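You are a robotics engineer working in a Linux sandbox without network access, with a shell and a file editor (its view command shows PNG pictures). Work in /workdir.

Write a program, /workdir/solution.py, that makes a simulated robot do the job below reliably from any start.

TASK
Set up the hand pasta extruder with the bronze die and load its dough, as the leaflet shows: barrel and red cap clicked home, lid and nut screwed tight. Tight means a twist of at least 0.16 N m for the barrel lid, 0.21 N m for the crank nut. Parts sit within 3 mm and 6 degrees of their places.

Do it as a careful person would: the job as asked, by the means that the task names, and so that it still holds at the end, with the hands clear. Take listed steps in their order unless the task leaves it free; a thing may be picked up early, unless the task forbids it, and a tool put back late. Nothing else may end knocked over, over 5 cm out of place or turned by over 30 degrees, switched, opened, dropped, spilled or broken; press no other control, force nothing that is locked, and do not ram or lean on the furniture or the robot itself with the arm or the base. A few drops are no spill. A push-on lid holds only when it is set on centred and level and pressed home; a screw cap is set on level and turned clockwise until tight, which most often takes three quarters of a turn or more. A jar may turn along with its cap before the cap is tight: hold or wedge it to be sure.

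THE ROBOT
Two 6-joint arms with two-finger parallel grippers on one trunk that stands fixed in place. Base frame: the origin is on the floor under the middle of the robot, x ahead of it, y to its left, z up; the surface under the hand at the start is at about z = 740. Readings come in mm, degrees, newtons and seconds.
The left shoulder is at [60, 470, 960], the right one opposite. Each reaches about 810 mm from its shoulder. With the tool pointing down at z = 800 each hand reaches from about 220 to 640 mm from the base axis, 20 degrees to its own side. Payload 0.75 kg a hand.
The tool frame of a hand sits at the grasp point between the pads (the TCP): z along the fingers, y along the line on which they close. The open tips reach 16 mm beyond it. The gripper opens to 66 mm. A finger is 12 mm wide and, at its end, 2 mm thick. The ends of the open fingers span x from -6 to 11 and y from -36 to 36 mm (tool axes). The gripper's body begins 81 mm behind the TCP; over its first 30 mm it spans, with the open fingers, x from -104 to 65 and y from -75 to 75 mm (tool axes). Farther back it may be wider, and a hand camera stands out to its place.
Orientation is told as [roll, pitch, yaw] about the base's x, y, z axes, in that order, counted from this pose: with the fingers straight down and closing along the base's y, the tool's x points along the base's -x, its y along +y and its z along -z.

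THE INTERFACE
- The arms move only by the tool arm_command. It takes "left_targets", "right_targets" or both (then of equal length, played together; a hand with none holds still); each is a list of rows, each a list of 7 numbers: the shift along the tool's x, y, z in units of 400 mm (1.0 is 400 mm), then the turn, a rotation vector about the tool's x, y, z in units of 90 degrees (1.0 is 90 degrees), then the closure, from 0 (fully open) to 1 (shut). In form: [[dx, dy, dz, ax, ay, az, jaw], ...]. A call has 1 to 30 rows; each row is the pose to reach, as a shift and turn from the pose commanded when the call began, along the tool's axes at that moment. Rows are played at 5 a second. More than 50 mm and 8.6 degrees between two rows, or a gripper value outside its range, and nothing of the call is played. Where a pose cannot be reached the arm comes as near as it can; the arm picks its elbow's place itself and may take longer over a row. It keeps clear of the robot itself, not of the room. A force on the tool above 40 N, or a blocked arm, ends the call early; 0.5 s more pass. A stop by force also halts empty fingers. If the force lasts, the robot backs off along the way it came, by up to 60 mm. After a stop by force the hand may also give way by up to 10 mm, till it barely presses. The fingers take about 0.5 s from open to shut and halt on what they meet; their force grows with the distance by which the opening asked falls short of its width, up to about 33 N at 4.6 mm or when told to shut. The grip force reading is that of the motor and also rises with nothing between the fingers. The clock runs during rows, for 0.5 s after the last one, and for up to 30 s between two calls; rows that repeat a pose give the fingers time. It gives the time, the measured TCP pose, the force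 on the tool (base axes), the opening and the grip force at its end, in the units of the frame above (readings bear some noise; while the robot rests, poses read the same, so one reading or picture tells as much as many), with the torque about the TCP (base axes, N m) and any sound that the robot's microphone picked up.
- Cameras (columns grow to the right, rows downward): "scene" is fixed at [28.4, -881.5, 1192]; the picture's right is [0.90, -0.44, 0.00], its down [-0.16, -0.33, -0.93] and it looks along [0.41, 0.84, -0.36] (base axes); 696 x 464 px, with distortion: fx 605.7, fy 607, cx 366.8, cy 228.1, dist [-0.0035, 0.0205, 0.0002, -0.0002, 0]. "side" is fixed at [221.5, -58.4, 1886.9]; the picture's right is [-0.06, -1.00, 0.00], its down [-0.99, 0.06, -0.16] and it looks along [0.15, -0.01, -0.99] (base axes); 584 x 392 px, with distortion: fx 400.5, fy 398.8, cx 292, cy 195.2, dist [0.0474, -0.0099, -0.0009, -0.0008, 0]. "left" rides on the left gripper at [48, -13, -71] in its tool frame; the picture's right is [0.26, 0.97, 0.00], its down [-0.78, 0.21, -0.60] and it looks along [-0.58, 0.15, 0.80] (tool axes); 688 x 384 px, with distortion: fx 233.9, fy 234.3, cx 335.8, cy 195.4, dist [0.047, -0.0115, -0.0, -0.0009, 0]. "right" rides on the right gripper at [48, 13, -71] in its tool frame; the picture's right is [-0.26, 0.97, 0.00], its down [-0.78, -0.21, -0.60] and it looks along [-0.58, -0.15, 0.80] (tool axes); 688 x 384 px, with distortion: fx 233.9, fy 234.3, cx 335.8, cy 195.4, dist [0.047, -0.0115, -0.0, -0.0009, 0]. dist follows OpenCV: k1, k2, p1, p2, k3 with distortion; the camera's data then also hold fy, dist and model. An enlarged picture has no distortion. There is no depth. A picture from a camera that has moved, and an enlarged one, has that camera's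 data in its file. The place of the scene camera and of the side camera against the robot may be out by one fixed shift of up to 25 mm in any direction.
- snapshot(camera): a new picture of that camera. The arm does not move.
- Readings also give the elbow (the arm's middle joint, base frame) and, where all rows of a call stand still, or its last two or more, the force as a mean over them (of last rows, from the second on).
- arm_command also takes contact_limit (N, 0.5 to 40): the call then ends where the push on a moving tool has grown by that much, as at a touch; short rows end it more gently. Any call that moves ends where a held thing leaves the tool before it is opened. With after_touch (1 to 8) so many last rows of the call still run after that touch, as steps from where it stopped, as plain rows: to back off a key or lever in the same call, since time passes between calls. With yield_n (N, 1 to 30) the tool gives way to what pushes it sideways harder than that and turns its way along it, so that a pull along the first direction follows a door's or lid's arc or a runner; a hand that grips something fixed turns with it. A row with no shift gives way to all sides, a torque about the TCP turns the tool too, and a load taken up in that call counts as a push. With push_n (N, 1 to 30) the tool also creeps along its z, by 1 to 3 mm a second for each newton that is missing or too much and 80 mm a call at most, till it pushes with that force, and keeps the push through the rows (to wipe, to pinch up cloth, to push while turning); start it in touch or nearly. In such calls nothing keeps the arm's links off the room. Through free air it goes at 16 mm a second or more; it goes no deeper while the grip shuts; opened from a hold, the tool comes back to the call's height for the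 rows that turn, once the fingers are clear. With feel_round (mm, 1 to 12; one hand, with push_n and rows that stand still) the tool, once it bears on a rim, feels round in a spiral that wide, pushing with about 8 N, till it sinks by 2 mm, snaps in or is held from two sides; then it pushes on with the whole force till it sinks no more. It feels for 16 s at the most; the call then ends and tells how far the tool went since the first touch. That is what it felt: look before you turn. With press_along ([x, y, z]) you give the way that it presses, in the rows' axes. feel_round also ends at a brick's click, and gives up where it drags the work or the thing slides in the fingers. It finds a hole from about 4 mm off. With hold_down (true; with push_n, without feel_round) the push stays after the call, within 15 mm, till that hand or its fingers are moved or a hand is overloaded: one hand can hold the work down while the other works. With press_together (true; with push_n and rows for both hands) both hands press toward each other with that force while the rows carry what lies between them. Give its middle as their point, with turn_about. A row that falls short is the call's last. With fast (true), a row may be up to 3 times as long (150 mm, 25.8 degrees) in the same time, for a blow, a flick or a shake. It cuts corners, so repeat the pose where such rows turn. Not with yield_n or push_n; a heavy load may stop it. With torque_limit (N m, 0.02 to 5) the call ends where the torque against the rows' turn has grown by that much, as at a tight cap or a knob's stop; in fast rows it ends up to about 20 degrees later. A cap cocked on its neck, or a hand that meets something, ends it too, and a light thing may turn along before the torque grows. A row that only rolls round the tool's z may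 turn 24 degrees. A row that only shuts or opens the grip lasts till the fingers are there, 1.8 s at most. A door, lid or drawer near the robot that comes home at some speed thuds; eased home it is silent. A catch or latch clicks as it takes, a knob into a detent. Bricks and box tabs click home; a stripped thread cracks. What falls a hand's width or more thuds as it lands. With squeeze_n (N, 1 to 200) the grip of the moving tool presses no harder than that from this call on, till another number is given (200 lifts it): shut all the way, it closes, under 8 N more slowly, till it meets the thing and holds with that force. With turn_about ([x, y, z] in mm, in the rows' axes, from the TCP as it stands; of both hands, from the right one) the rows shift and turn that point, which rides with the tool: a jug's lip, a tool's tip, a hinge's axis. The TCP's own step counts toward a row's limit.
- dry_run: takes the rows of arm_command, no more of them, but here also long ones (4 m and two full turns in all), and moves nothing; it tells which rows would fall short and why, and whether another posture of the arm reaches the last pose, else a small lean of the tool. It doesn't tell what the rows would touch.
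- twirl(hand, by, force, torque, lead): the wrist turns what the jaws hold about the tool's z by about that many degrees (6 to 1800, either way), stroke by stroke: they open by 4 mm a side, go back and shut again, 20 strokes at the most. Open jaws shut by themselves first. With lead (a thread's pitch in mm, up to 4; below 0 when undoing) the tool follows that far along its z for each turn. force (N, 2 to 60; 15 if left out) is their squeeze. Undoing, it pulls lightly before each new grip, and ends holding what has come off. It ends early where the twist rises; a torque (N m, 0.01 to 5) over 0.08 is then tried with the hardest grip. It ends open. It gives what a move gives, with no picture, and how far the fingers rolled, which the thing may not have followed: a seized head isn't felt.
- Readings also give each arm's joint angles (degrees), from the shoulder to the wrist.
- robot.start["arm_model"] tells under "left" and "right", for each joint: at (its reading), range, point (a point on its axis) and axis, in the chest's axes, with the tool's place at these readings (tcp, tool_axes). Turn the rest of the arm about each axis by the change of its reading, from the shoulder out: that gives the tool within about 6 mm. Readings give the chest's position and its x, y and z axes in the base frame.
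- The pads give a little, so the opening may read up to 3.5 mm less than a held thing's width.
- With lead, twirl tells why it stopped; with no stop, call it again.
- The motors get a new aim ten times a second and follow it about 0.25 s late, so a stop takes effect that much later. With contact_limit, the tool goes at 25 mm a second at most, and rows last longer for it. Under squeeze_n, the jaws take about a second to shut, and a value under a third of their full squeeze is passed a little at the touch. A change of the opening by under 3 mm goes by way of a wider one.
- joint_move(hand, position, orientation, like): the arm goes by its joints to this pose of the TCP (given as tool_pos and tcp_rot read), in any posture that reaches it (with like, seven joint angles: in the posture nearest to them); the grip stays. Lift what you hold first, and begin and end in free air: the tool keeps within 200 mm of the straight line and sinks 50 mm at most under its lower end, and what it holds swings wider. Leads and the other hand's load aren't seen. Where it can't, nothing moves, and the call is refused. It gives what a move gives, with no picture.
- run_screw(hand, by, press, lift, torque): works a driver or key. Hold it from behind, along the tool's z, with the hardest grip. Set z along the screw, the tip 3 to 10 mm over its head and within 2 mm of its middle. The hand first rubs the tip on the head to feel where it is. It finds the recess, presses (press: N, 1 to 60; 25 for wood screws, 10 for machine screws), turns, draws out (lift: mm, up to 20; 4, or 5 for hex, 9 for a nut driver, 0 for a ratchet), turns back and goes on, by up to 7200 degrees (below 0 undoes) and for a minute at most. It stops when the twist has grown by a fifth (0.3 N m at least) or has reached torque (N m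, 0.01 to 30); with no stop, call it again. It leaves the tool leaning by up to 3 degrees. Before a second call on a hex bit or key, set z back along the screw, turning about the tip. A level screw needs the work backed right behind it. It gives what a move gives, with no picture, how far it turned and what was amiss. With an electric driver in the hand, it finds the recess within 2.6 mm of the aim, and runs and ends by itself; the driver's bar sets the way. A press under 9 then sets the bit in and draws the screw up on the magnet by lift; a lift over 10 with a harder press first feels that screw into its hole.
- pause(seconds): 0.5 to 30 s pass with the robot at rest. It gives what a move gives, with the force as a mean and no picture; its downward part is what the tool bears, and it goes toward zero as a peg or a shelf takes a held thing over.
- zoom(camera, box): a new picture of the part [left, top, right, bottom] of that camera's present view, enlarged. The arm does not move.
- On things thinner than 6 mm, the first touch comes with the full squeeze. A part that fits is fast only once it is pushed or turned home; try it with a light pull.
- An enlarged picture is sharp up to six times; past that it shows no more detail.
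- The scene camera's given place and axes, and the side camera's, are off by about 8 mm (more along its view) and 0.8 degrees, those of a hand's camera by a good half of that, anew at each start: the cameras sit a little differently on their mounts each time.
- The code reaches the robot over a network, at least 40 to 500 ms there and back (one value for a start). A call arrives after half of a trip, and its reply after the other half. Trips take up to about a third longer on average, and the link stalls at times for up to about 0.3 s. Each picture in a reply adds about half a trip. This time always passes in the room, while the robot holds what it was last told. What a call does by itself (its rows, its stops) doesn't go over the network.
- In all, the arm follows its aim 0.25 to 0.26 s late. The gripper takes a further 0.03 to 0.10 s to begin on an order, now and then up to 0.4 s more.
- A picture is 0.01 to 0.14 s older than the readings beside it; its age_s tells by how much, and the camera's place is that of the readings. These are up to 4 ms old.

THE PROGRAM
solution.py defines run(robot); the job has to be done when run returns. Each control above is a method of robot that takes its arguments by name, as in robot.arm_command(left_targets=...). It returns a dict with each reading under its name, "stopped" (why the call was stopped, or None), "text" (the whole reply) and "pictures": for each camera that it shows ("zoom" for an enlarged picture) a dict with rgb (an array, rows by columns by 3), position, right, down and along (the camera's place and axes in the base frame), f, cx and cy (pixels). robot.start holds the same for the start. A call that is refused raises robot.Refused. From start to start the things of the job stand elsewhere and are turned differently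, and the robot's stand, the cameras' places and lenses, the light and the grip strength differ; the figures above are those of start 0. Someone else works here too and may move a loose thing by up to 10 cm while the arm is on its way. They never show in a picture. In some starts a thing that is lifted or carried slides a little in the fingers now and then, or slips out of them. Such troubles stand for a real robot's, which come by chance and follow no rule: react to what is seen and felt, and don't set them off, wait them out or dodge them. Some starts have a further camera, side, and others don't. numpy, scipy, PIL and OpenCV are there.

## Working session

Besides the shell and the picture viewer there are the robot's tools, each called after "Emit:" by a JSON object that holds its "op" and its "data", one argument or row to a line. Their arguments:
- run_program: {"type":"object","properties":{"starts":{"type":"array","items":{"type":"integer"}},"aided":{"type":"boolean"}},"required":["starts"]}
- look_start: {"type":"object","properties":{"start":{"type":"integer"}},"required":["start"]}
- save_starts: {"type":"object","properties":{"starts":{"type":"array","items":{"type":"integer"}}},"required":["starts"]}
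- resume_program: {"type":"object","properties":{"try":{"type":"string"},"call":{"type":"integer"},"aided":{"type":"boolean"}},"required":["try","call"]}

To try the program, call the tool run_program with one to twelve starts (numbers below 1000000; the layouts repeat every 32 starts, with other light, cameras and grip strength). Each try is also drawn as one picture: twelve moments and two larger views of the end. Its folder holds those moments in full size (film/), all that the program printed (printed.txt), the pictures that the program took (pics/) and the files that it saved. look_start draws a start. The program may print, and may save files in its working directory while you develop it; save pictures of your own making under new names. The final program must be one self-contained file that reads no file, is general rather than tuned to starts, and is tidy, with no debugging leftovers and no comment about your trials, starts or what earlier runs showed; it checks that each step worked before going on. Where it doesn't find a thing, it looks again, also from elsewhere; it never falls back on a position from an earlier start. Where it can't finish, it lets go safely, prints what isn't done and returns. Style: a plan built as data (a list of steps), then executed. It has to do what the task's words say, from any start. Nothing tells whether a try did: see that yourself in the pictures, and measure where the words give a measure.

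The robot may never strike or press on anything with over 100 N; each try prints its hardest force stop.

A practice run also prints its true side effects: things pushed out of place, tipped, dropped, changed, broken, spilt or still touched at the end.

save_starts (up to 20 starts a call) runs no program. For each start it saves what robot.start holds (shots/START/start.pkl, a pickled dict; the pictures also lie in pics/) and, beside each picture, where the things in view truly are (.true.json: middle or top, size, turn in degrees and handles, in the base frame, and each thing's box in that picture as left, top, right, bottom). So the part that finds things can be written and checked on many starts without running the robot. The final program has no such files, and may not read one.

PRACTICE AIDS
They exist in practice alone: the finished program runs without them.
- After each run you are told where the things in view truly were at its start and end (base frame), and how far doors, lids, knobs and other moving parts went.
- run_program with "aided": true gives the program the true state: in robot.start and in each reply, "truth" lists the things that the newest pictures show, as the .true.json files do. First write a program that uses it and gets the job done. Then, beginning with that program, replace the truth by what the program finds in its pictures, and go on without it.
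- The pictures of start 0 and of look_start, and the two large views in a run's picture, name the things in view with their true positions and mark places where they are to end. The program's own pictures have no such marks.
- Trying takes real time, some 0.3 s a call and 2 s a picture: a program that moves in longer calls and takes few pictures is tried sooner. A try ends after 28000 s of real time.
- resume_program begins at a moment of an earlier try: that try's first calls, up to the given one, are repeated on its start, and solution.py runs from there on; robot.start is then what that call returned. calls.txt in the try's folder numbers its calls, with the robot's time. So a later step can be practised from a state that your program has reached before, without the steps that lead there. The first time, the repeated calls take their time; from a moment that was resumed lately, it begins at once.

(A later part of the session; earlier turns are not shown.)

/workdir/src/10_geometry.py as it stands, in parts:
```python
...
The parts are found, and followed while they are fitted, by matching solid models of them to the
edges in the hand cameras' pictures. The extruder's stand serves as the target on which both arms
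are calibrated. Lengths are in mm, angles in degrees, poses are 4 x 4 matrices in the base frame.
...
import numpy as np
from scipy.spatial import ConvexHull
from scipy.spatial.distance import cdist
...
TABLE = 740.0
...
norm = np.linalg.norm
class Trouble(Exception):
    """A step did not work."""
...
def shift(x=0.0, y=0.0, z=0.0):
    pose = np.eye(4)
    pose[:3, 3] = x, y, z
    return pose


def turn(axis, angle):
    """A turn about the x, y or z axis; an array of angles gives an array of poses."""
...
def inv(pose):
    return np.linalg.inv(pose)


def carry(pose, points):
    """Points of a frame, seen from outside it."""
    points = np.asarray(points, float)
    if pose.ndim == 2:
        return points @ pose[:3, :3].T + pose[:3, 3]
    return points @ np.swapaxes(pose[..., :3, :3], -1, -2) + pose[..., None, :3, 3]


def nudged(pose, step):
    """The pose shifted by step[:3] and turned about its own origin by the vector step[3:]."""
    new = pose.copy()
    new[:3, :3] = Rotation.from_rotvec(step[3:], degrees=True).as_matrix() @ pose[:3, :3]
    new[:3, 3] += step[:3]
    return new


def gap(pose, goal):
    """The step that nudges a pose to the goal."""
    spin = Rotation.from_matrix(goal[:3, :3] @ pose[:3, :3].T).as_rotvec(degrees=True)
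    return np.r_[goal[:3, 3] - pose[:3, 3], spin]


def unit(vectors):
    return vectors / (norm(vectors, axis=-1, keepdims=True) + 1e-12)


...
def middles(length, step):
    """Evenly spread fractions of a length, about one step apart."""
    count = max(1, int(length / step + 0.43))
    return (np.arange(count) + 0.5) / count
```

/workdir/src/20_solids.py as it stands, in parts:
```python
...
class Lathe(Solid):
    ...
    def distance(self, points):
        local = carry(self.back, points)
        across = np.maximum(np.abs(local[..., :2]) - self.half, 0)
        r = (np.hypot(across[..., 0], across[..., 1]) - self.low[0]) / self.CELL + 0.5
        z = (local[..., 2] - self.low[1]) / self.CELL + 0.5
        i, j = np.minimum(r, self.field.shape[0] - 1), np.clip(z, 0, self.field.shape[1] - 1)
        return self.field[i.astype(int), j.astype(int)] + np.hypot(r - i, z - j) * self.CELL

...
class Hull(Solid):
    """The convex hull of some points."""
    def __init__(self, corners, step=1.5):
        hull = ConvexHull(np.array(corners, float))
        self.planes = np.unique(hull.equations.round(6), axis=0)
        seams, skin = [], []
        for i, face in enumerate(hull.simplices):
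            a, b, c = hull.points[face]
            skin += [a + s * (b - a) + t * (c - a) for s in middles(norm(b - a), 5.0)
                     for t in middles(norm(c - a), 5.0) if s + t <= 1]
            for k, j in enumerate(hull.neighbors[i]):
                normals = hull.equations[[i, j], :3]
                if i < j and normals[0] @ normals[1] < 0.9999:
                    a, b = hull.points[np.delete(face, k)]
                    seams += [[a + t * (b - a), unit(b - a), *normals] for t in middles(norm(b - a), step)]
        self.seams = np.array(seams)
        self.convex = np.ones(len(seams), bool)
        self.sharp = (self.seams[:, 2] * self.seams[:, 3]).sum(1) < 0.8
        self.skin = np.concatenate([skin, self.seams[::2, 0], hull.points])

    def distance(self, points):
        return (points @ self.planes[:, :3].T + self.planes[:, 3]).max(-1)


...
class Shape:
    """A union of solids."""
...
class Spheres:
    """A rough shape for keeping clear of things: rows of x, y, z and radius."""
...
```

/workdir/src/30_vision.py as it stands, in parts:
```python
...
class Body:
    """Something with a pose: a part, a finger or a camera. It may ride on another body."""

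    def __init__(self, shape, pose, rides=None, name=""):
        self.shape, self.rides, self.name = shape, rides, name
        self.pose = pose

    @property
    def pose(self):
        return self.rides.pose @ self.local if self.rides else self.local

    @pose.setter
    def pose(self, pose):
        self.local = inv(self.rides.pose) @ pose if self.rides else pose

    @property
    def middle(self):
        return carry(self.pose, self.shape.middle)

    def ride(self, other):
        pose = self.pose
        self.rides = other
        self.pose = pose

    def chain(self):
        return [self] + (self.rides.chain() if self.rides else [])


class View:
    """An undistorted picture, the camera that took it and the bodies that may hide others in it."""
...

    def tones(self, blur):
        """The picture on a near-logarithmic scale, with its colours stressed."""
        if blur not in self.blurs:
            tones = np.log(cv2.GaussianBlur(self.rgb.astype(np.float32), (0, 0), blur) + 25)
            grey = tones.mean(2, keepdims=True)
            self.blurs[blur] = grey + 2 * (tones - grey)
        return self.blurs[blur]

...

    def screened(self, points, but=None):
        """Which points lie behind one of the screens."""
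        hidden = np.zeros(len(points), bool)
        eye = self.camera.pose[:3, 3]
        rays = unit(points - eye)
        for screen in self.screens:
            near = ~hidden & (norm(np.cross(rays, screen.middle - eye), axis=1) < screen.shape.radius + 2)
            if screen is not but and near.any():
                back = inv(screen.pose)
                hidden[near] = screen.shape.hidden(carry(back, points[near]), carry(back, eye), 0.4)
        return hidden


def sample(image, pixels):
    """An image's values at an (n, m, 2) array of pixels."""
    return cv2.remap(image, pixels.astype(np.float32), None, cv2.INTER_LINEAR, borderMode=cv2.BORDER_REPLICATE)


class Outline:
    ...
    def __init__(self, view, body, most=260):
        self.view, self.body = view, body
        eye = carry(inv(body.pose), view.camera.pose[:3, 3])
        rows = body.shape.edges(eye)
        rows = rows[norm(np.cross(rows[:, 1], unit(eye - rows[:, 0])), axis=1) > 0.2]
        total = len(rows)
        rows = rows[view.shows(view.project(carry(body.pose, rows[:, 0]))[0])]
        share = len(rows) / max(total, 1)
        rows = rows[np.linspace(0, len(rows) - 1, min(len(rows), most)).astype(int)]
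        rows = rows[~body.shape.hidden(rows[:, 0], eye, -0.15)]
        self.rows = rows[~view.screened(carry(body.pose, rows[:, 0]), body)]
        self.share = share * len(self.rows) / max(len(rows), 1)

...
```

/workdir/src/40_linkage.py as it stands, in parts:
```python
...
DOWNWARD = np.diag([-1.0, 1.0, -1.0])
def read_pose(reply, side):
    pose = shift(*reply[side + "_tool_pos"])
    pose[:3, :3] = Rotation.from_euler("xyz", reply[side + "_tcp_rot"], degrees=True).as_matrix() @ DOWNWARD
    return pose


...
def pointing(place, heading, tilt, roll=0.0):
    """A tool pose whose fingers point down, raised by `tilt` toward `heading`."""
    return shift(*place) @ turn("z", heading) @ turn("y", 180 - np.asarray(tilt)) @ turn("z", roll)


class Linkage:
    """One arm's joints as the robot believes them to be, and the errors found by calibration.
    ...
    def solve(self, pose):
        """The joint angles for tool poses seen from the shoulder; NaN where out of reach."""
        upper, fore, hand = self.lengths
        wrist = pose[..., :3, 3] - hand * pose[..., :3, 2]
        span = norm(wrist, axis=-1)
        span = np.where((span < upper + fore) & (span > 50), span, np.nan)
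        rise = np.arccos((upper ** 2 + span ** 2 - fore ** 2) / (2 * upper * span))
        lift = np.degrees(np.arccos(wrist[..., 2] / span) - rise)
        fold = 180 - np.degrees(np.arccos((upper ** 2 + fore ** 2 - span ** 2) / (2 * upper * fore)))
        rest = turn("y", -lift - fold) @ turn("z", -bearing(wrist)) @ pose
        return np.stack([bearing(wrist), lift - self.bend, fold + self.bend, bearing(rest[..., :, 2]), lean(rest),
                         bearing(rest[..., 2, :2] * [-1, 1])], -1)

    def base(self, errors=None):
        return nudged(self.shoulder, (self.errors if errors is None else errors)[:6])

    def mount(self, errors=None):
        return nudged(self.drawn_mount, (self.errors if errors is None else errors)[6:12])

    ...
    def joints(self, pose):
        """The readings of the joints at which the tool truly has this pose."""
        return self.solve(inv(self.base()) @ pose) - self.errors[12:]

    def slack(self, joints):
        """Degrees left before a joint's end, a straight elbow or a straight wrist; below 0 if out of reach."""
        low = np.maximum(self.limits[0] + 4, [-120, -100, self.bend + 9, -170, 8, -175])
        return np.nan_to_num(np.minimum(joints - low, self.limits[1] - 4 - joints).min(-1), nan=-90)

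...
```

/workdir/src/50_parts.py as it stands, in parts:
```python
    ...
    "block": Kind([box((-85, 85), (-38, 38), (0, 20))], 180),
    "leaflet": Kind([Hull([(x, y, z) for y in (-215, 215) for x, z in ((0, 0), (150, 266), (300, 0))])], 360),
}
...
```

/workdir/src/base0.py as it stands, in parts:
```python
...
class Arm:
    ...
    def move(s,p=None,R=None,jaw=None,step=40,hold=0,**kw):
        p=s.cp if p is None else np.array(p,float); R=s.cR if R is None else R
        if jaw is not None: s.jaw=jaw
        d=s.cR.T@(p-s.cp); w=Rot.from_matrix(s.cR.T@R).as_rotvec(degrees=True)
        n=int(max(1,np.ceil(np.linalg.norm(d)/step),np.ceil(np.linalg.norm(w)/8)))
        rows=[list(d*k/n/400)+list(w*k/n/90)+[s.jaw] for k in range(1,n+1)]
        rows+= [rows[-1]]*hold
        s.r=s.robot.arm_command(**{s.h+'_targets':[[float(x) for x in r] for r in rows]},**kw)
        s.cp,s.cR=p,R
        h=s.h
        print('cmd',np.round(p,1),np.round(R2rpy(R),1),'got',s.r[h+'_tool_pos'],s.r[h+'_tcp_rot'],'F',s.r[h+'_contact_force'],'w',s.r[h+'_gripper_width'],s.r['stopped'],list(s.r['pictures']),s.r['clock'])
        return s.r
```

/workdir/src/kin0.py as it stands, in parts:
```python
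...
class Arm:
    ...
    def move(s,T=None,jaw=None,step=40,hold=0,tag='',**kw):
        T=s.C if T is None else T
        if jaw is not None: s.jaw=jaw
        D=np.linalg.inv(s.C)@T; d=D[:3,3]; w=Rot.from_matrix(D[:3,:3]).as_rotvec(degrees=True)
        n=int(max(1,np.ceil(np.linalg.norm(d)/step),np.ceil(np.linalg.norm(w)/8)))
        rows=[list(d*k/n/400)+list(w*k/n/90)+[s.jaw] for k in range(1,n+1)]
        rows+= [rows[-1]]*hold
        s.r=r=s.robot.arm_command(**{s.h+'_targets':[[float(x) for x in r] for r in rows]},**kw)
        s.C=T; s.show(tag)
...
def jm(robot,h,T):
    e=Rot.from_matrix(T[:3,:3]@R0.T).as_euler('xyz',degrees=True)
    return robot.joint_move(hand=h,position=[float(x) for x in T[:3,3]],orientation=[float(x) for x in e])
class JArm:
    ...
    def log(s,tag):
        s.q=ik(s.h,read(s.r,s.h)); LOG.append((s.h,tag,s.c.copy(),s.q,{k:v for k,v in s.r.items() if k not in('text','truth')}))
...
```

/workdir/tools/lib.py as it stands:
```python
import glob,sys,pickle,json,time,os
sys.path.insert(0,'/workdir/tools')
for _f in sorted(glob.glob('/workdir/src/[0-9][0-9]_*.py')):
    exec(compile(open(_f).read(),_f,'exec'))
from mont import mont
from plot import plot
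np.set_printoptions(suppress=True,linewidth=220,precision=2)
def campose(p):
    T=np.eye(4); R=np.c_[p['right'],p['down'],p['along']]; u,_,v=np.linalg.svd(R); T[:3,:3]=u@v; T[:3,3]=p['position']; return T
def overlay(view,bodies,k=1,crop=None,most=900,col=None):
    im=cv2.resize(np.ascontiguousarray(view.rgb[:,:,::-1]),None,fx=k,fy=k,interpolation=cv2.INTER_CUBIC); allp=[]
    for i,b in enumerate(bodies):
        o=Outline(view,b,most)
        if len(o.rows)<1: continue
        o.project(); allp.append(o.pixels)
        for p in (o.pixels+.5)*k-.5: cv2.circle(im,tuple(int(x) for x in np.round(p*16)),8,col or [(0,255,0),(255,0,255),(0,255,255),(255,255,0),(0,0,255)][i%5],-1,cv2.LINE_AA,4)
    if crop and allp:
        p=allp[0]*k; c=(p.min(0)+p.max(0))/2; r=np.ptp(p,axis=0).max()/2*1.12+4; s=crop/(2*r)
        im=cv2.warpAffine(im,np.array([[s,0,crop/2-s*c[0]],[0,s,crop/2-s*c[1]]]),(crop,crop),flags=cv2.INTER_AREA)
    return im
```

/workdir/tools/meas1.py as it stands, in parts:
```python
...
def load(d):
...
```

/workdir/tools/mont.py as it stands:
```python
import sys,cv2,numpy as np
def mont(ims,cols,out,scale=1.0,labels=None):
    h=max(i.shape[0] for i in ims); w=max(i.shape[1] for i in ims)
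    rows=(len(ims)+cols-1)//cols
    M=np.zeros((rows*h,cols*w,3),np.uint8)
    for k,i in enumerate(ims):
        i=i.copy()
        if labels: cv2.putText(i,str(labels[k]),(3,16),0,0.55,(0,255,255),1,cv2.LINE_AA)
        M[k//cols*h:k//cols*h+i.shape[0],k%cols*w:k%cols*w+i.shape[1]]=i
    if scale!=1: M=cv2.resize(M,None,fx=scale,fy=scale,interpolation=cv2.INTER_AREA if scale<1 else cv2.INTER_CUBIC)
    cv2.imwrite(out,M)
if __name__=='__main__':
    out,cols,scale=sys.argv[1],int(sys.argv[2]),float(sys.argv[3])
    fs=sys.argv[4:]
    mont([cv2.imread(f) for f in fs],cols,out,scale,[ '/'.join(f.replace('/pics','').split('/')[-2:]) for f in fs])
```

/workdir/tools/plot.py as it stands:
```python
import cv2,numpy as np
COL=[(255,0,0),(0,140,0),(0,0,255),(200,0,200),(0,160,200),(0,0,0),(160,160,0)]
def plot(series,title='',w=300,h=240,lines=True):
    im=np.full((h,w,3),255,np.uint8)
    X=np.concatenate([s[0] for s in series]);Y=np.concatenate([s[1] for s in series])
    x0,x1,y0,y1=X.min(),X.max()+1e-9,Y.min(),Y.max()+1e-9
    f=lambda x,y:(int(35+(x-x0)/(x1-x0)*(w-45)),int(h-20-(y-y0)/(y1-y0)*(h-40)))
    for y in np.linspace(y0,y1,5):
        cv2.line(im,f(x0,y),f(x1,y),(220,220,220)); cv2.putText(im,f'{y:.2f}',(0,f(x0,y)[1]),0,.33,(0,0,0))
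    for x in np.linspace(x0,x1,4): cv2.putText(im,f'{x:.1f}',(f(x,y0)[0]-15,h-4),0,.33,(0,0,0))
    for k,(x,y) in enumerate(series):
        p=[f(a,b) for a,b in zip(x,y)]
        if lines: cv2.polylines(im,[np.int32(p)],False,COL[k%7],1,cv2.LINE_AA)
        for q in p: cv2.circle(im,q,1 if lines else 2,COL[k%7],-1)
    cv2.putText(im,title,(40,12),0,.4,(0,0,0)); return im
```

```bash
cd /workdir; sed -i 's/^from scipy.spatial import ConvexHull/from scipy.sparse.csgraph import dijkstra\nfrom scipy.spatial import ConvexHull/' src/10_geometry.py
python3 - <<'E'
import re
s=open('/workdir/src/40_linkage.py').read()
s=s.replace('''    def slack(self, joints):''','''    def links(self, joints):
        return [self.base() @ frame for frame in self.frames(joints + self.errors[12:])]

    def jacobian(self, joints, point):
        """How a point that rides with the tool shifts and turns for one degree of each joint."""
        axes, origins = np.array([(link[:3, k], link[:3, 3])
                                  for link, k in zip(self.links(joints), (2, 1, 1, 2, 1, 2))]).transpose(1, 0, 2)
        return np.r_[np.radians(np.cross(axes, point - origins)).T, axes.T]

    def sag(self, joints):
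        """How far the joints hang from their aims, and how far their friction lets them stick either way."""
        frames = self.frames(joints)
        elbow, wrist, tip = ((frames[k][..., :3, 3] * frames[0][..., :3, 0]).sum(-1) / 1000 for k in (2, 3, 5))
        arm, forearm = 0.35 * elbow + 0.45 * wrist + 0.2 * tip, 0.7 * wrist + 0.3 * tip - elbow
        hang = np.multiply.outer(arm, [0, 3.1, 0, 0, 0, 0]) + np.multiply.outer(forearm, [0, 0, 2.2, 0, 0.3, 0])
        return hang, np.multiply.outer(arm, [0, 1.3, 0, 0, 0, 0]) + [0.3, 0.2, 0.32, 0.12, 0.12, 0.15]

    def slack(self, joints):''')
open('/workdir/src/40_linkage.py','w').write(s)
E
cat > src/60_hand.py <<'E'
# ---------------------------------------------------------------- a hand

def finger_section(z):
    """The x and y ranges of the finger that lies on the +y side of shut jaws."""
    t = (16 - z) / 56
    return (-4 - 16 * t, 8 + 16 * t), (0.3 + 2.2 * t, 2.2 + 19.8 * t)


FINGERS = [Shape(Hull([(x, side * y, z) for z in (16, -70) for x, y in itertools.product(*finger_section(z))], 3))
           for side in (1, -1)]
FINGER_SPHERES = np.array([(x, np.mean(ys), z, 0.55 * np.ptp(ys))
                           for z in (15, 12, 8, 3, -3, -10, -19, -30, -44, -62) for xs, ys in [finger_section(z)]
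                           for x in np.linspace(xs[0] + 0.45 * np.ptp(ys), xs[1] - 0.45 * np.ptp(ys), 3)])
PALM = Spheres([(x, y, -98, 24) for x in (-9, 9) for y in (-58, -29, 0, 29, 58)],
               [(x, y, -85, 15) for x in (34, 54) for y in (-13, 13)],
               [(x, 0, z, 32) for x in (-45, -80) for z in (-116, -135)],
               [(0, 0, z, 46) for z in (-135, -165, -200)])
FOREARM = Spheres([(0, 0, z, 48) for z in range(0, 300, 40)])
UPPER_ARM = Spheres([(0, 0, z, 70) for z in (150, 220, 290)])
FURNITURE = [Body(Shape(Hull(list(itertools.product(*sides)), 200)), np.eye(4), name=name) for name, sides in (
    ("platform", ((150, 200), (-620, 620), (790, 835))),)]
HAND_DOWN = np.array([0, 0, -1.0, 0, 0, 0])


def paced(count):
    """Fractions of a way that take about so many rows, with a soft start and end."""
    rows = np.arange(int(count) + 3) + 1.0
    speeds = np.minimum(np.minimum(rows, rows[::-1]), 3)
    return np.cumsum(speeds) / speeds.sum()


class Hand:
    """One arm with its gripper and camera. Paths are arrays of joint readings; poses are true ones."""

    GIVE = np.array([1.33, 0.216, 0.252, 0.735, 1.55, 5.5])    # degrees for each N m

    def __init__(self, cell, side):
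        self.cell, self.side = cell, side
        self.linkage = Linkage(cell.robot.start, side)
        self.lens = cell.robot.start["pictures"][side]
        self.tool = Body(PALM, np.eye(4), name=side + " hand")
        self.limbs = [Body(shape, np.eye(4), name=side + " arm") for shape in (UPPER_ARM, FOREARM)]
        self.fingers = [Body(shape, np.eye(4), self.tool, side + " finger") for shape in FINGERS]
        self.camera = Body(None, np.eye(4), self.tool)
        self.bodies = [self.tool, *self.limbs, *self.fingers]
        self.held, self.aim, self.jaw = None, None, 0.0
        self.trim, self.trim_doubt = np.zeros((6, 2)), np.zeros((6, 2, 2)) + np.diag([0.04, 0.01])
        self.read(cell.robot.start)

    @property
    def other(self):
        return next(hand for hand in self.cell.hands if hand is not self)

    def read(self, reply):
        self.reply = {key[len(self.side) + 1:]: value for key, value in reply.items() if key.startswith(self.side)}
        self.joints = self.linkage.solve(inv(self.linkage.shoulder) @ read_pose(reply, self.side))
        self.width = self.reply["gripper_width"]
        self.update()

    def update(self):
        links = self.linkage.links(self.joints)
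        self.limbs[0].pose, self.limbs[1].pose, self.tool.pose = links[1], links[2], links[5]
        self.camera.local = self.linkage.mount()
        self.fingers[0].local, self.fingers[1].local = shift(y=self.width / 2), shift(y=-self.width / 2)

    # ---- moving

    def sync(self):
        """Gives the arm a known aim at which it rests where it is; rows count from that aim."""
        self.aim = self.joints - self.linkage.sag(self.joints)[0] - self.trim[:, 0]
        pose = self.linkage.shoulder @ self.linkage.frames(self.aim)[-1]
        angles = Rotation.from_matrix(pose[:3, :3] @ DOWNWARD).as_euler("xyz", degrees=True)
        self.cell.call("joint_move", hand=self.side, position=pose[:3, 3].tolist(), orientation=angles.tolist(),
                       like=self.reply["joint angles"])

    def send(self, aims, **options):
        if self.aim is None:
            self.sync()
        for k in range(0, len(aims), 30):
            steps = inv(self.linkage.frames(self.aim)[-1]) @ self.linkage.frames(aims[k:k + 30])[-1]
            spins = Rotation.from_matrix(steps[:, :3, :3]).as_rotvec(degrees=True)
            rows = np.c_[steps[:, :3, 3] / 400, spins / 90, np.full(len(steps), self.jaw)]
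            reply = self.cell.call("arm_command", **{self.side + "_targets": rows.tolist()}, **options)
            if reply["stopped"]:
                self.sync()
                raise Trouble(f"the {self.side} arm was stopped ({reply['stopped']})")
            self.aim = aims[k:k + 30][-1]

    def follow(self, path, wrench=None):
        """Follows a path, leading each joint by its friction. A wrench (N, N m; by row) is exerted on the way."""
        path = np.array(path)
        if self.linkage.slack(path).min() < -3:
            raise Trouble(f"the {self.side} arm does not reach")
        ways, last = [np.zeros(6)], self.joints
        for row in path:
            moves = np.abs(row - last) > 0.02
            ways.append(np.where(moves, np.sign(row - last), ways[-1]))
            last = np.where(moves, row, last)
        hang, stick = self.linkage.sag(path)
        rests = path - hang - self.trim[:, 0]
        aims = rests + ways[1:] * (stick + self.trim[:, 1])
        if wrench is not None:
            levers = self.linkage.jacobian(path[-1], carry(self.linkage.tool(path[-1]), self.tip))
            aims = aims + (wrench * np.repeat([np.degrees(0.001), 1], 3)) @ levers * self.GIVE
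        self.send(np.vstack([aims, aims[-1], aims[-1], rests[-1]]))
        if wrench is None:
            self.learn(self.joints - path[-1], ways[-1])

    def learn(self, misses, ways):
        """Corrects each joint's sag and friction by where a free move ended."""
        for miss, way, trim, doubt in zip(misses, ways, self.trim, self.trim_doubt):
            doubt += np.diag([0.003, 0.0003])
            if way:
                effect = np.array([1, -way])
                gain = doubt @ effect / (effect @ doubt @ effect + 0.003)
                trim += gain * np.clip(miss, -0.5, 0.5)
                doubt -= np.outer(gain, effect @ doubt)

    @property
    def tip(self):
        """The point that has to be exact, in the tool's frame: a held part's foot, or the fingertips."""
        return self.held.local[:3, 3] if self.held else np.array([0, 0, 9.0])

    def line(self, start, goal, fractions):
        step = gap(start, goal)
        return self.linkage.joints(np.array([nudged(start, step * t) for t in fractions]))

    def glide(self, goal, pace=12.0, wrench=None):
        """Goes straight to a pose, by `pace` mm a row."""
        step = gap(self.tool.pose, goal)
        self.follow(self.line(self.tool.pose, goal, paced(max(norm(step[:3]) / pace, norm(step[3:]) / 5))), wrench)

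    def settle(self, goal, tolerance=0.5):
        """Closes in on a nearby pose in free air. Returns how far off the tip stays."""
        for attempt in range(7):
            tip = carry(self.tool.pose, self.tip)
            miss, askew = carry(goal, self.tip) - tip, norm(gap(self.tool.pose, goal)[3:]) > 0.6 + 0.1 * attempt
            if attempt == 6 or (norm(miss * [1, 1, 0.5]) < tolerance and not askew):
                return norm(miss)
            coarse = np.linalg.solve(self.linkage.jacobian(self.joints, tip)[:3, :3], miss)
            self.follow([self.linkage.joints(goal) if askew else self.joints + np.r_[coarse, 0, 0, 0]])

    def travel(self, goal):
        """Goes to a posture by a way that is clear."""
        path = []
        for start, end in itertools.pairwise(self.way_to(goal)):
            poses = self.linkage.tool(np.linspace(start, end, 9))
            steps = np.array([gap(a, b) for a, b in itertools.pairwise(poses)])
            rows = 8 * max(norm(steps[:, :3], axis=1).max() / 36, norm(steps[:, 3:], axis=1).max() / 7)
            path += list(start + np.outer(paced(max(rows, np.abs(end - start).max() / 9)), end - start))
        self.follow(path)
        if np.abs(self.joints - goal).max() > 2.5:
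            self.sync()
            raise Trouble(f"the {self.side} arm fell short")

    def open(self, width=66.0):
        self.jaw = float(np.clip(1 - width / 66, 0, 1))
        self.wait(3)

    def shut(self, squeeze):
        self.jaw = 1.0
        self.wait(5, squeeze_n=squeeze)

    def wait(self, rows, **options):
        if self.aim is None:
            self.sync()
        self.send(np.tile(self.aim, (rows, 1)), **options)

    # ---- keeping clear

    def room(self, path, width=None, ignore=(), loaded=True):
        """For each posture, how near the arm and what it holds come to anything else (30 mm at most)."""
        links = self.linkage.links(np.nan_to_num(path))
        finger = FINGER_SPHERES + [0, (self.width if width is None else width) / 2, 0, 0]
        tool = [PALM.rows, finger, finger * [1, -1, 1, 1]]
        if loaded and self.held:
            tool.append(np.pad(carry(self.held.local, self.held.kind.probes), ((0, 0), (0, 1))))
        things = [thing for thing in self.cell.things + self.other.bodies + FURNITURE
                  if thing is not self.held and thing not in ignore]
        places, sizes = np.array([thing.middle for thing in things]), np.array([t.shape.radius for t in things])
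        room = np.full(len(path), 30.0)
        for link, rows in [(links[2], FOREARM.rows)] + [(links[5], rows) for rows in tool]:
            group = Spheres(rows)
            centres = carry(link, group.centres)
            room = np.minimum(room, (centres[..., 2] - group.radii).min(1) - TABLE)
            near = cdist(carry(link, [group.middle])[:, 0], places) < sizes + group.radius + 30
            for thing, which in zip(things, near.T):
                if which.any():
                    away = thing.shape.distance(carry(inv(thing.pose), centres[which].reshape(-1, 3)))
                    room[which] = np.minimum(room[which], (away.reshape(which.sum(), -1) - group.radii).min(1))
        return np.where(self.linkage.slack(path) < -3, -99, room)

    def way_to(self, goal, margin=15.0):
        """Postures from here to the goal between which the arm keeps clear."""
        random = self.cell.random
        ends = np.array([self.joints, goal])
        tight = np.minimum(self.room(ends), margin) - 1
        detours = random.uniform([-25, -35, -25, -15, -10, -20], [25, 0, 30, 15, 10, 20], (150, 6))
        detours[:, 4] -= detours[:, 1] + detours[:, 2]
        shares = np.clip(random.uniform(-0.5, 1.5, (150, 1)), 0, 1)
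        detours = ends[0] + shares * (goal - ends[0]) + detours * random.uniform(0.1, 1.2, (150, 1))
        weights = np.array([1, 1, 0.7, 0.35, 0.35, 0.2])

        def clear(a, b):
            path = np.linspace(a, b, int(norm((b - a) * weights) / 1.2) + 3)
            need = np.minimum((tight + 0.7 * cdist(path * weights, ends * weights)).min(1), margin)
            return all((self.room(path[k::4]) >= need[k::4]).all() for k in (2, 0, 1, 3) if k < len(path))

        if clear(*ends):
            return ends
        nodes = np.r_[ends, detours[(self.room(detours) > margin) & (self.linkage.slack(detours) > 0)]]
        lengths, passed = cdist(nodes * weights, nodes * weights) + 6, set()
        for _ in range(600):
            total, before = dijkstra(lengths, indices=1, return_predecessors=True)
            if np.isinf(total[0]):
                break
            way = [0]
            while way[-1] != 1:
                way.append(before[way[-1]])
            for a, b in itertools.pairwise(way):
                if (a, b) not in passed and not clear(nodes[a], nodes[b]):
                    lengths[a, b] = lengths[b, a] = np.inf
                    break
                passed.add((a, b))
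            else:
                return nodes[way]
        raise Trouble(f"no clear way for the {self.side} arm")

    def strain(self, path):
        """How awkward postures are; infinite where out of reach."""
        slack = self.linkage.slack(path)
        cost = (np.maximum(12 - slack, 0) / 8) ** 2 + (path[..., 3] / 130) ** 2 + (path[..., 5] / 200) ** 2
        return np.where(slack > 0, cost, np.inf)

    # ---- looking

    def zoom(self, points=None, border=6.0):
        """A view that just takes in the points with a border in mm; without points, all that the camera sees."""
        size = np.array(self.lens["rgb"].shape[1::-1], float)
        low, high = np.zeros(2), size
        if points is not None:
            local = carry(inv(self.camera.pose), points)
            depth = np.maximum(local[:, 2:], 20)
            flat = np.clip(local[:, :2] / depth, -1.6, 1.6)
            spread = (flat ** 2).sum(1, keepdims=True)
            flat = flat * (1 + self.lens["dist"][0] * spread + self.lens["dist"][1] * spread ** 2)
            pixels = [[self.lens["cx"], self.lens["cy"]] + self.lens["f"] * (flat + k * border / depth) for k in (-1, 1)]
            low, high = np.clip(pixels[0].min(0), 0, size), np.clip(pixels[1].max(0), 0, size)
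            half = np.maximum(high - low, size / 6) / 2
            middle = np.clip((low + high) / 2, half, size - half)
            low, high = middle - half, middle + half
        frame = np.clip([low, high], 0, size).round(1).ravel().tolist()
        picture = self.cell.robot.zoom(camera=self.side, box=frame)["pictures"]["zoom"]
        robot = [Body(body.shape, body.pose) for body in self.fingers + self.other.bodies]
        return View(picture, Body(None, self.camera.pose), robot + self.cell.things)

    def vantage(self, points, distance, slope, across=None, ignore=()):
        """A clear posture from which the camera sees the points, at about this distance and downward slope.

        With `across`, a view at right angles to that direction is preferred.
        """
        heading, tilt, roll, ahead, aside, scale = self.cell.random.uniform(
            [-180, -45, -35, 10, -10, 0.85], [180, 75, 35, 38, 10, 2.2], (5000, 6)).T
        poses = pointing((0, 0, 0), heading, tilt, roll)
        sights = (poses @ turn("y", -ahead) @ turn("x", aside))[:, :3, 2]
        eyes = (points.min(0) + points.max(0)) / 2 - sights * distance * scale[:, None]
        poses[:, :3, 3] = eyes - (poses @ self.camera.local)[:, :3, 3]
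        postures = self.linkage.joints(poses)
        costs = self.strain(postures) + ((np.degrees(np.arcsin(-sights[:, 2])) - slope) / 15) ** 2 + 2 * scale
        costs += np.nan_to_num(np.abs(postures - self.joints).max(1)) / 90
        if across is not None:
            costs += 4 * (sights @ unit(across)) ** 2
        best = np.argsort(costs)[:min(200, np.isfinite(costs).sum())]
        best = best[self.room(postures[best]) > 15][:40] if len(best) else best
        if not len(best):
            raise Trouble(f"no place to look from for the {self.side} hand")
        screens = [thing for thing in self.cell.things + self.other.bodies if thing not in ignore]
        some = points[::len(points) // 40 + 1]
        choice, least = None, np.inf
        for k in best:
            if costs[k] < least:
                cost = costs[k] + 8 * screened(some, eyes[k], screens).mean()
                choice, least = (k, cost) if cost < least else (choice, least)
        return postures[choice]


class Cell:
    """The robot and all that is known about the things in front of it."""

    def __init__(self, robot):
        self.robot, self.things, self.heard = robot, [], ""
        self.random = np.random.default_rng(0)
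        self.hands = [Hand(self, "left"), Hand(self, "right")]

    def __getitem__(self, name):
        return next((thing for thing in self.things if thing.name == name), None)

    def call(self, name, **arguments):
        reply = getattr(self.robot, name)(**arguments)
        for hand in self.hands:
            hand.read(reply)
        return reply
E
python3 - <<'E'
s=open('/workdir/src/30_vision.py').read()
a=s.index('    def screened(self'); b=s.index('def sample(')
s=s[:a].rstrip()+'''


def screened(points, eye, screens):
    """Which points lie behind one of the screens, as seen from the eye."""
    hidden = np.zeros(len(points), bool)
    rays = unit(points - eye)
    for screen in screens:
        away = screen.middle - eye
        near = ~hidden & (away @ away - (rays @ away) ** 2 < (screen.shape.radius + 2) ** 2)
        if near.any():
            back = inv(screen.pose)
            hidden[near] = screen.shape.hidden(carry(back, points[near]), carry(back, eye), 0.4)
    return hidden


'''+s[b:]
s=s.replace("self.rows = rows[~view.screened(carry(body.pose, rows[:, 0]), body)]","""others = [screen for screen in view.screens if screen is not body]
        self.rows = rows[~screened(carry(body.pose, rows[:, 0]), view.eye, others)]""")
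s=s.replace("eye = carry(inv(body.pose), view.camera.pose[:3, 3])","eye = carry(inv(body.pose), view.eye)")
s=s.replace('''    def tones(self, blur):''','''    @property
    def eye(self):
        return self.camera.pose[:3, 3]

    def tones(self, blur):''')
open('/workdir/src/30_vision.py','w').write(s)
s=open('/workdir/src/20_solids.py').read()
s=s.replace("""for s in middles(norm(b - a), 5.0)
                     for t in middles(norm(c - a), 5.0) if""","""for s in middles(norm(b - a), 3 * step)
                     for t in middles(norm(c - a), 3 * step) if""")
open('/workdir/src/20_solids.py','w').write(s)
E
time python3 -c "
exec(open('/workdir/tools/lib.py').read())
print({k:len(v.probes) for k,v in KINDS.items()})"
```

```text
{'stand': 769, 'pan': 192, 'wire arm': 71, 'die': 40, 'cap': 8, 'barrel': 638, 'funnel': 156, 'auger': 284, 'lid': 112, 'crank': 132, 'nut': 32, 'ball': 45, 'pusher': 116, 'board': 112, 'block': 456, 'leaflet': 6381}
real	0m0.840s
user	0m0.887s
sys	0m0.083s
```

```bash
cd /workdir; sed -i 's/((0, 0), (150, 266), (300, 0))\])\], 360)/((0, 0), (150, 266), (300, 0))], 6)], 360)/; s#self.probes = .*#cells = self.shape.skin // np.clip(self.shape.radius / 6, 7, 14)\n        self.probes = self.shape.skin[np.unique(cells, axis=0, return_index=True)[1]]#' src/50_parts.py; python3 tools/mont.py view/a.png 3 0.9 shots/{1,3,7,8,11,13}/pics/000_{left,right}.png
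```

```text
(no output)
```

View /workdir/view/a.png

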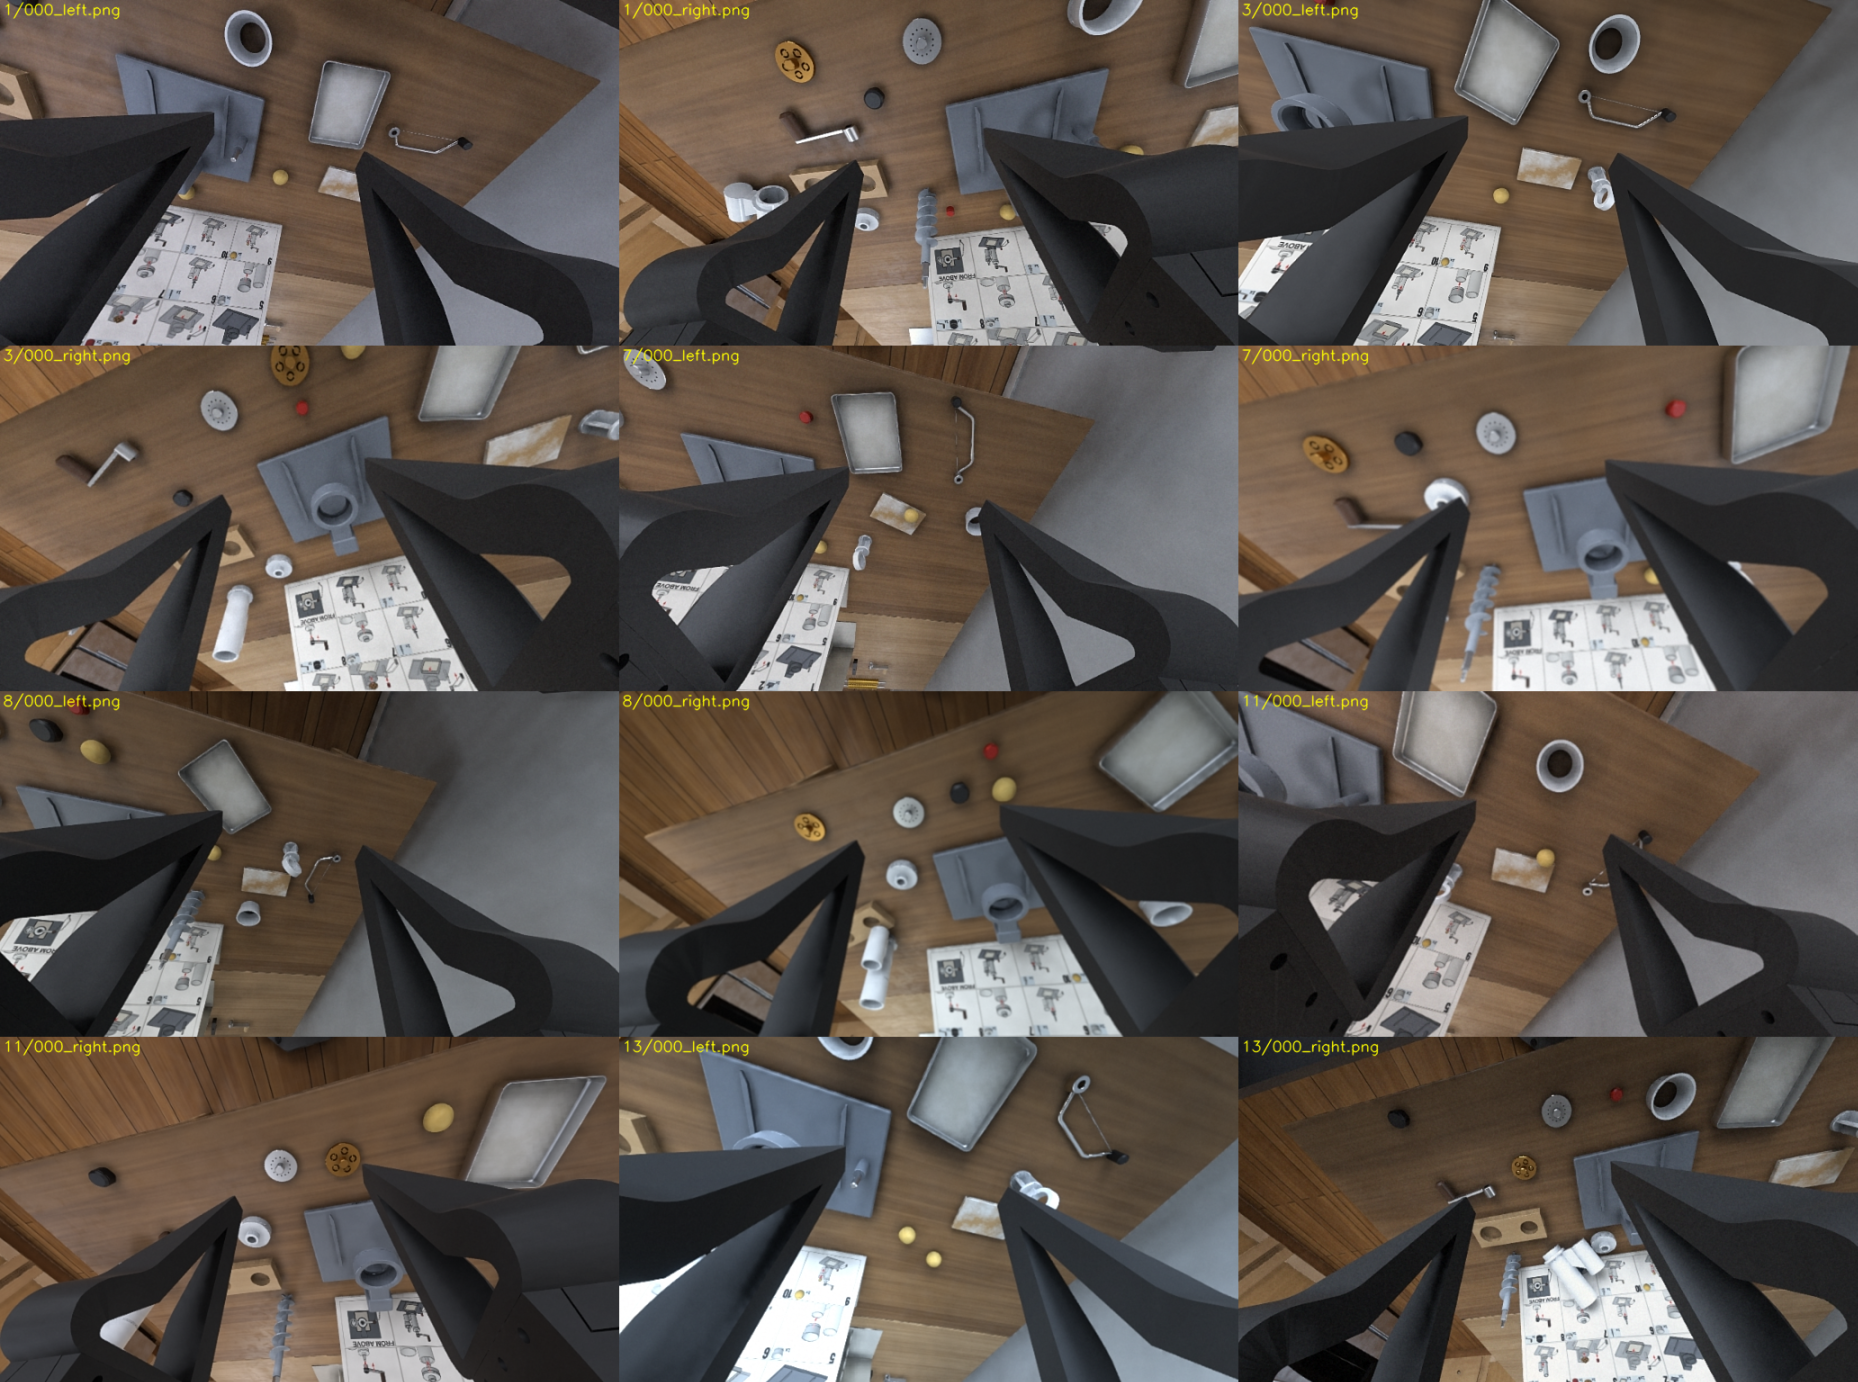

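```bash
cd /workdir; cat > /tmp/a.py <<'E'
exec(open('/workdir/tools/lib.py').read())
M=np.array([[.3,1,-.5],[.55,0,1],[.15,-1,-.5]],np.float32)
S={}
for s in range(20):
    st=pickle.load(open(f'shots/{s}/start.pkl','rb'))
    for h in('left','right'):
        im=st['pictures'][h]['rgb']; F=np.log(cv2.GaussianBlur(im.astype(np.float32),(0,0),.8)+8)@M
        top=F[:150].reshape(-1,3); w=np.median(top[(top[:,1]>.3)&(top[:,1]<1.3)],0); S.setdefault('wood abs',[]).append(w)
        for t in json.load(open(f'shots/{s}/pics/000_{h}.true.json'))['things']:
            l,u,r,b=t['box']
            if u<2 or l<2 or r>686: continue
            if not(b<125 or (l>(245 if h=='left' else 280) and r<(395 if h=='left' else 410))): continue
            P=F[int(u*.7+b*.3):int(u*.3+b*.7)+1,int(l*.7+r*.3):int(l*.3+r*.7)+1].reshape(-1,3)
            S.setdefault(t['name'],[]).append(np.median(P,0)-w)
for n,v in S.items(): print(n.ljust(22),len(v),*np.percentile(v,[3,50,97],axis=0).T)
E
python3 /tmp/a.py
```

```text
Traceback (most recent call last):
  File "/tmp/a.py", line 10, in <module>
    l,u,r,b=t['box']
            ~^^^^^^^
KeyError: 'box'
```

```bash
cd /workdir; head -c 400 shots/0/pics/000_left.true.json; K=$(python3 -c "
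import json; print([k for k in json.load(open('shots/0/pics/000_left.true.json'))['things'][0] if 'box' in k][0])"); sed -i "s/t\['box'\]/t['$K']/" /tmp/a.py; echo; python3 /tmp/a.py
```

```text
{"time_s": 0.0, "things": [{"name": "small floured pan", "centre": [315.0, 118.0, 750.0], "size": [100.0, 130.0, 20.0], "yaw": -175.0, "tilt": 0, "foot_top_z": [740.0, 760.0], "box": [234, -3, 341, 51]}, {"name": "swing wire arm", "centre": [401.0, 437.0, 751.0], "size": [152.0, 43.0, 25.0], "yaw": 90.0, "tilt": 0, "foot_top_z": [739.0, 764.0], "box": [418, 95, 494, 131]}, {"name": "bronze rigatonTraceback (most recent call last):
  File "/tmp/a.py", line 10, in <module>
    l,u,r,b=t['box']
            ~^^^^^^^
KeyError: 'box'
```

```bash
cd /workdir; sed -i "s/t\['box'\]/t.get('box',(0,0,0,0))/" /tmp/a.py; python3 /tmp/a.py
```

```text
wood abs               40 [4.08 4.46 4.65] [0.4  0.47 0.58] [0.   0.02 0.05]
hopper funnel          12 [-0.95 -0.63  0.69] [-0.68 -0.38 -0.16] [-0.04 -0.02 -0.02]
firm dough ball        29 [0.55 0.68 1.05] [0.02 0.12 0.18] [0.13 0.15 0.16]
dough board            15 [0.5  0.63 0.86] [-0.31 -0.25 -0.21] [-0.01  0.    0.01]
bronze rigatoni die    13 [-0.39 -0.04  0.18] [0.32 0.47 0.57] [0.12 0.15 0.16]
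feed auger             9 [0.31 0.47 0.78] [-0.77 -0.65 -0.6 ] [-0.04 -0.02 -0.02]
post cap               20 [-0.44 -0.21 -0.02] [0.31 0.57 0.76] [-0.55 -0.49 -0.4 ]
steel spaghetti die    20 [0.18 0.38 0.68] [-0.62 -0.52 -0.48] [-0.04 -0.02 -0.01]
crank nut              11 [-0.74 -0.57 -0.19] [-0.6  -0.53 -0.49] [-0.04 -0.03 -0.02]
barrel lid             7 [0.47 0.83 0.88] [-0.72 -0.56 -0.54] [-0.03 -0.02 -0.02]
loop pusher            9 [0.57 0.63 0.89] [-0.6  -0.56 -0.52] [-0.03 -0.02 -0.01]
extruder barrel        2 [0.68 1.01 1.35] [-0.53 -0.53 -0.53] [-0.02 -0.02 -0.02]
swing wire arm         2 [-0.07 -0.06 -0.04] [-0.    0.02  0.04] [-0. -0.  0.]
small floured pan      5 [0.43 0.73 0.75] [-0.63 -0.47 -0.45] [-0.03 -0.01 -0.  ]
```

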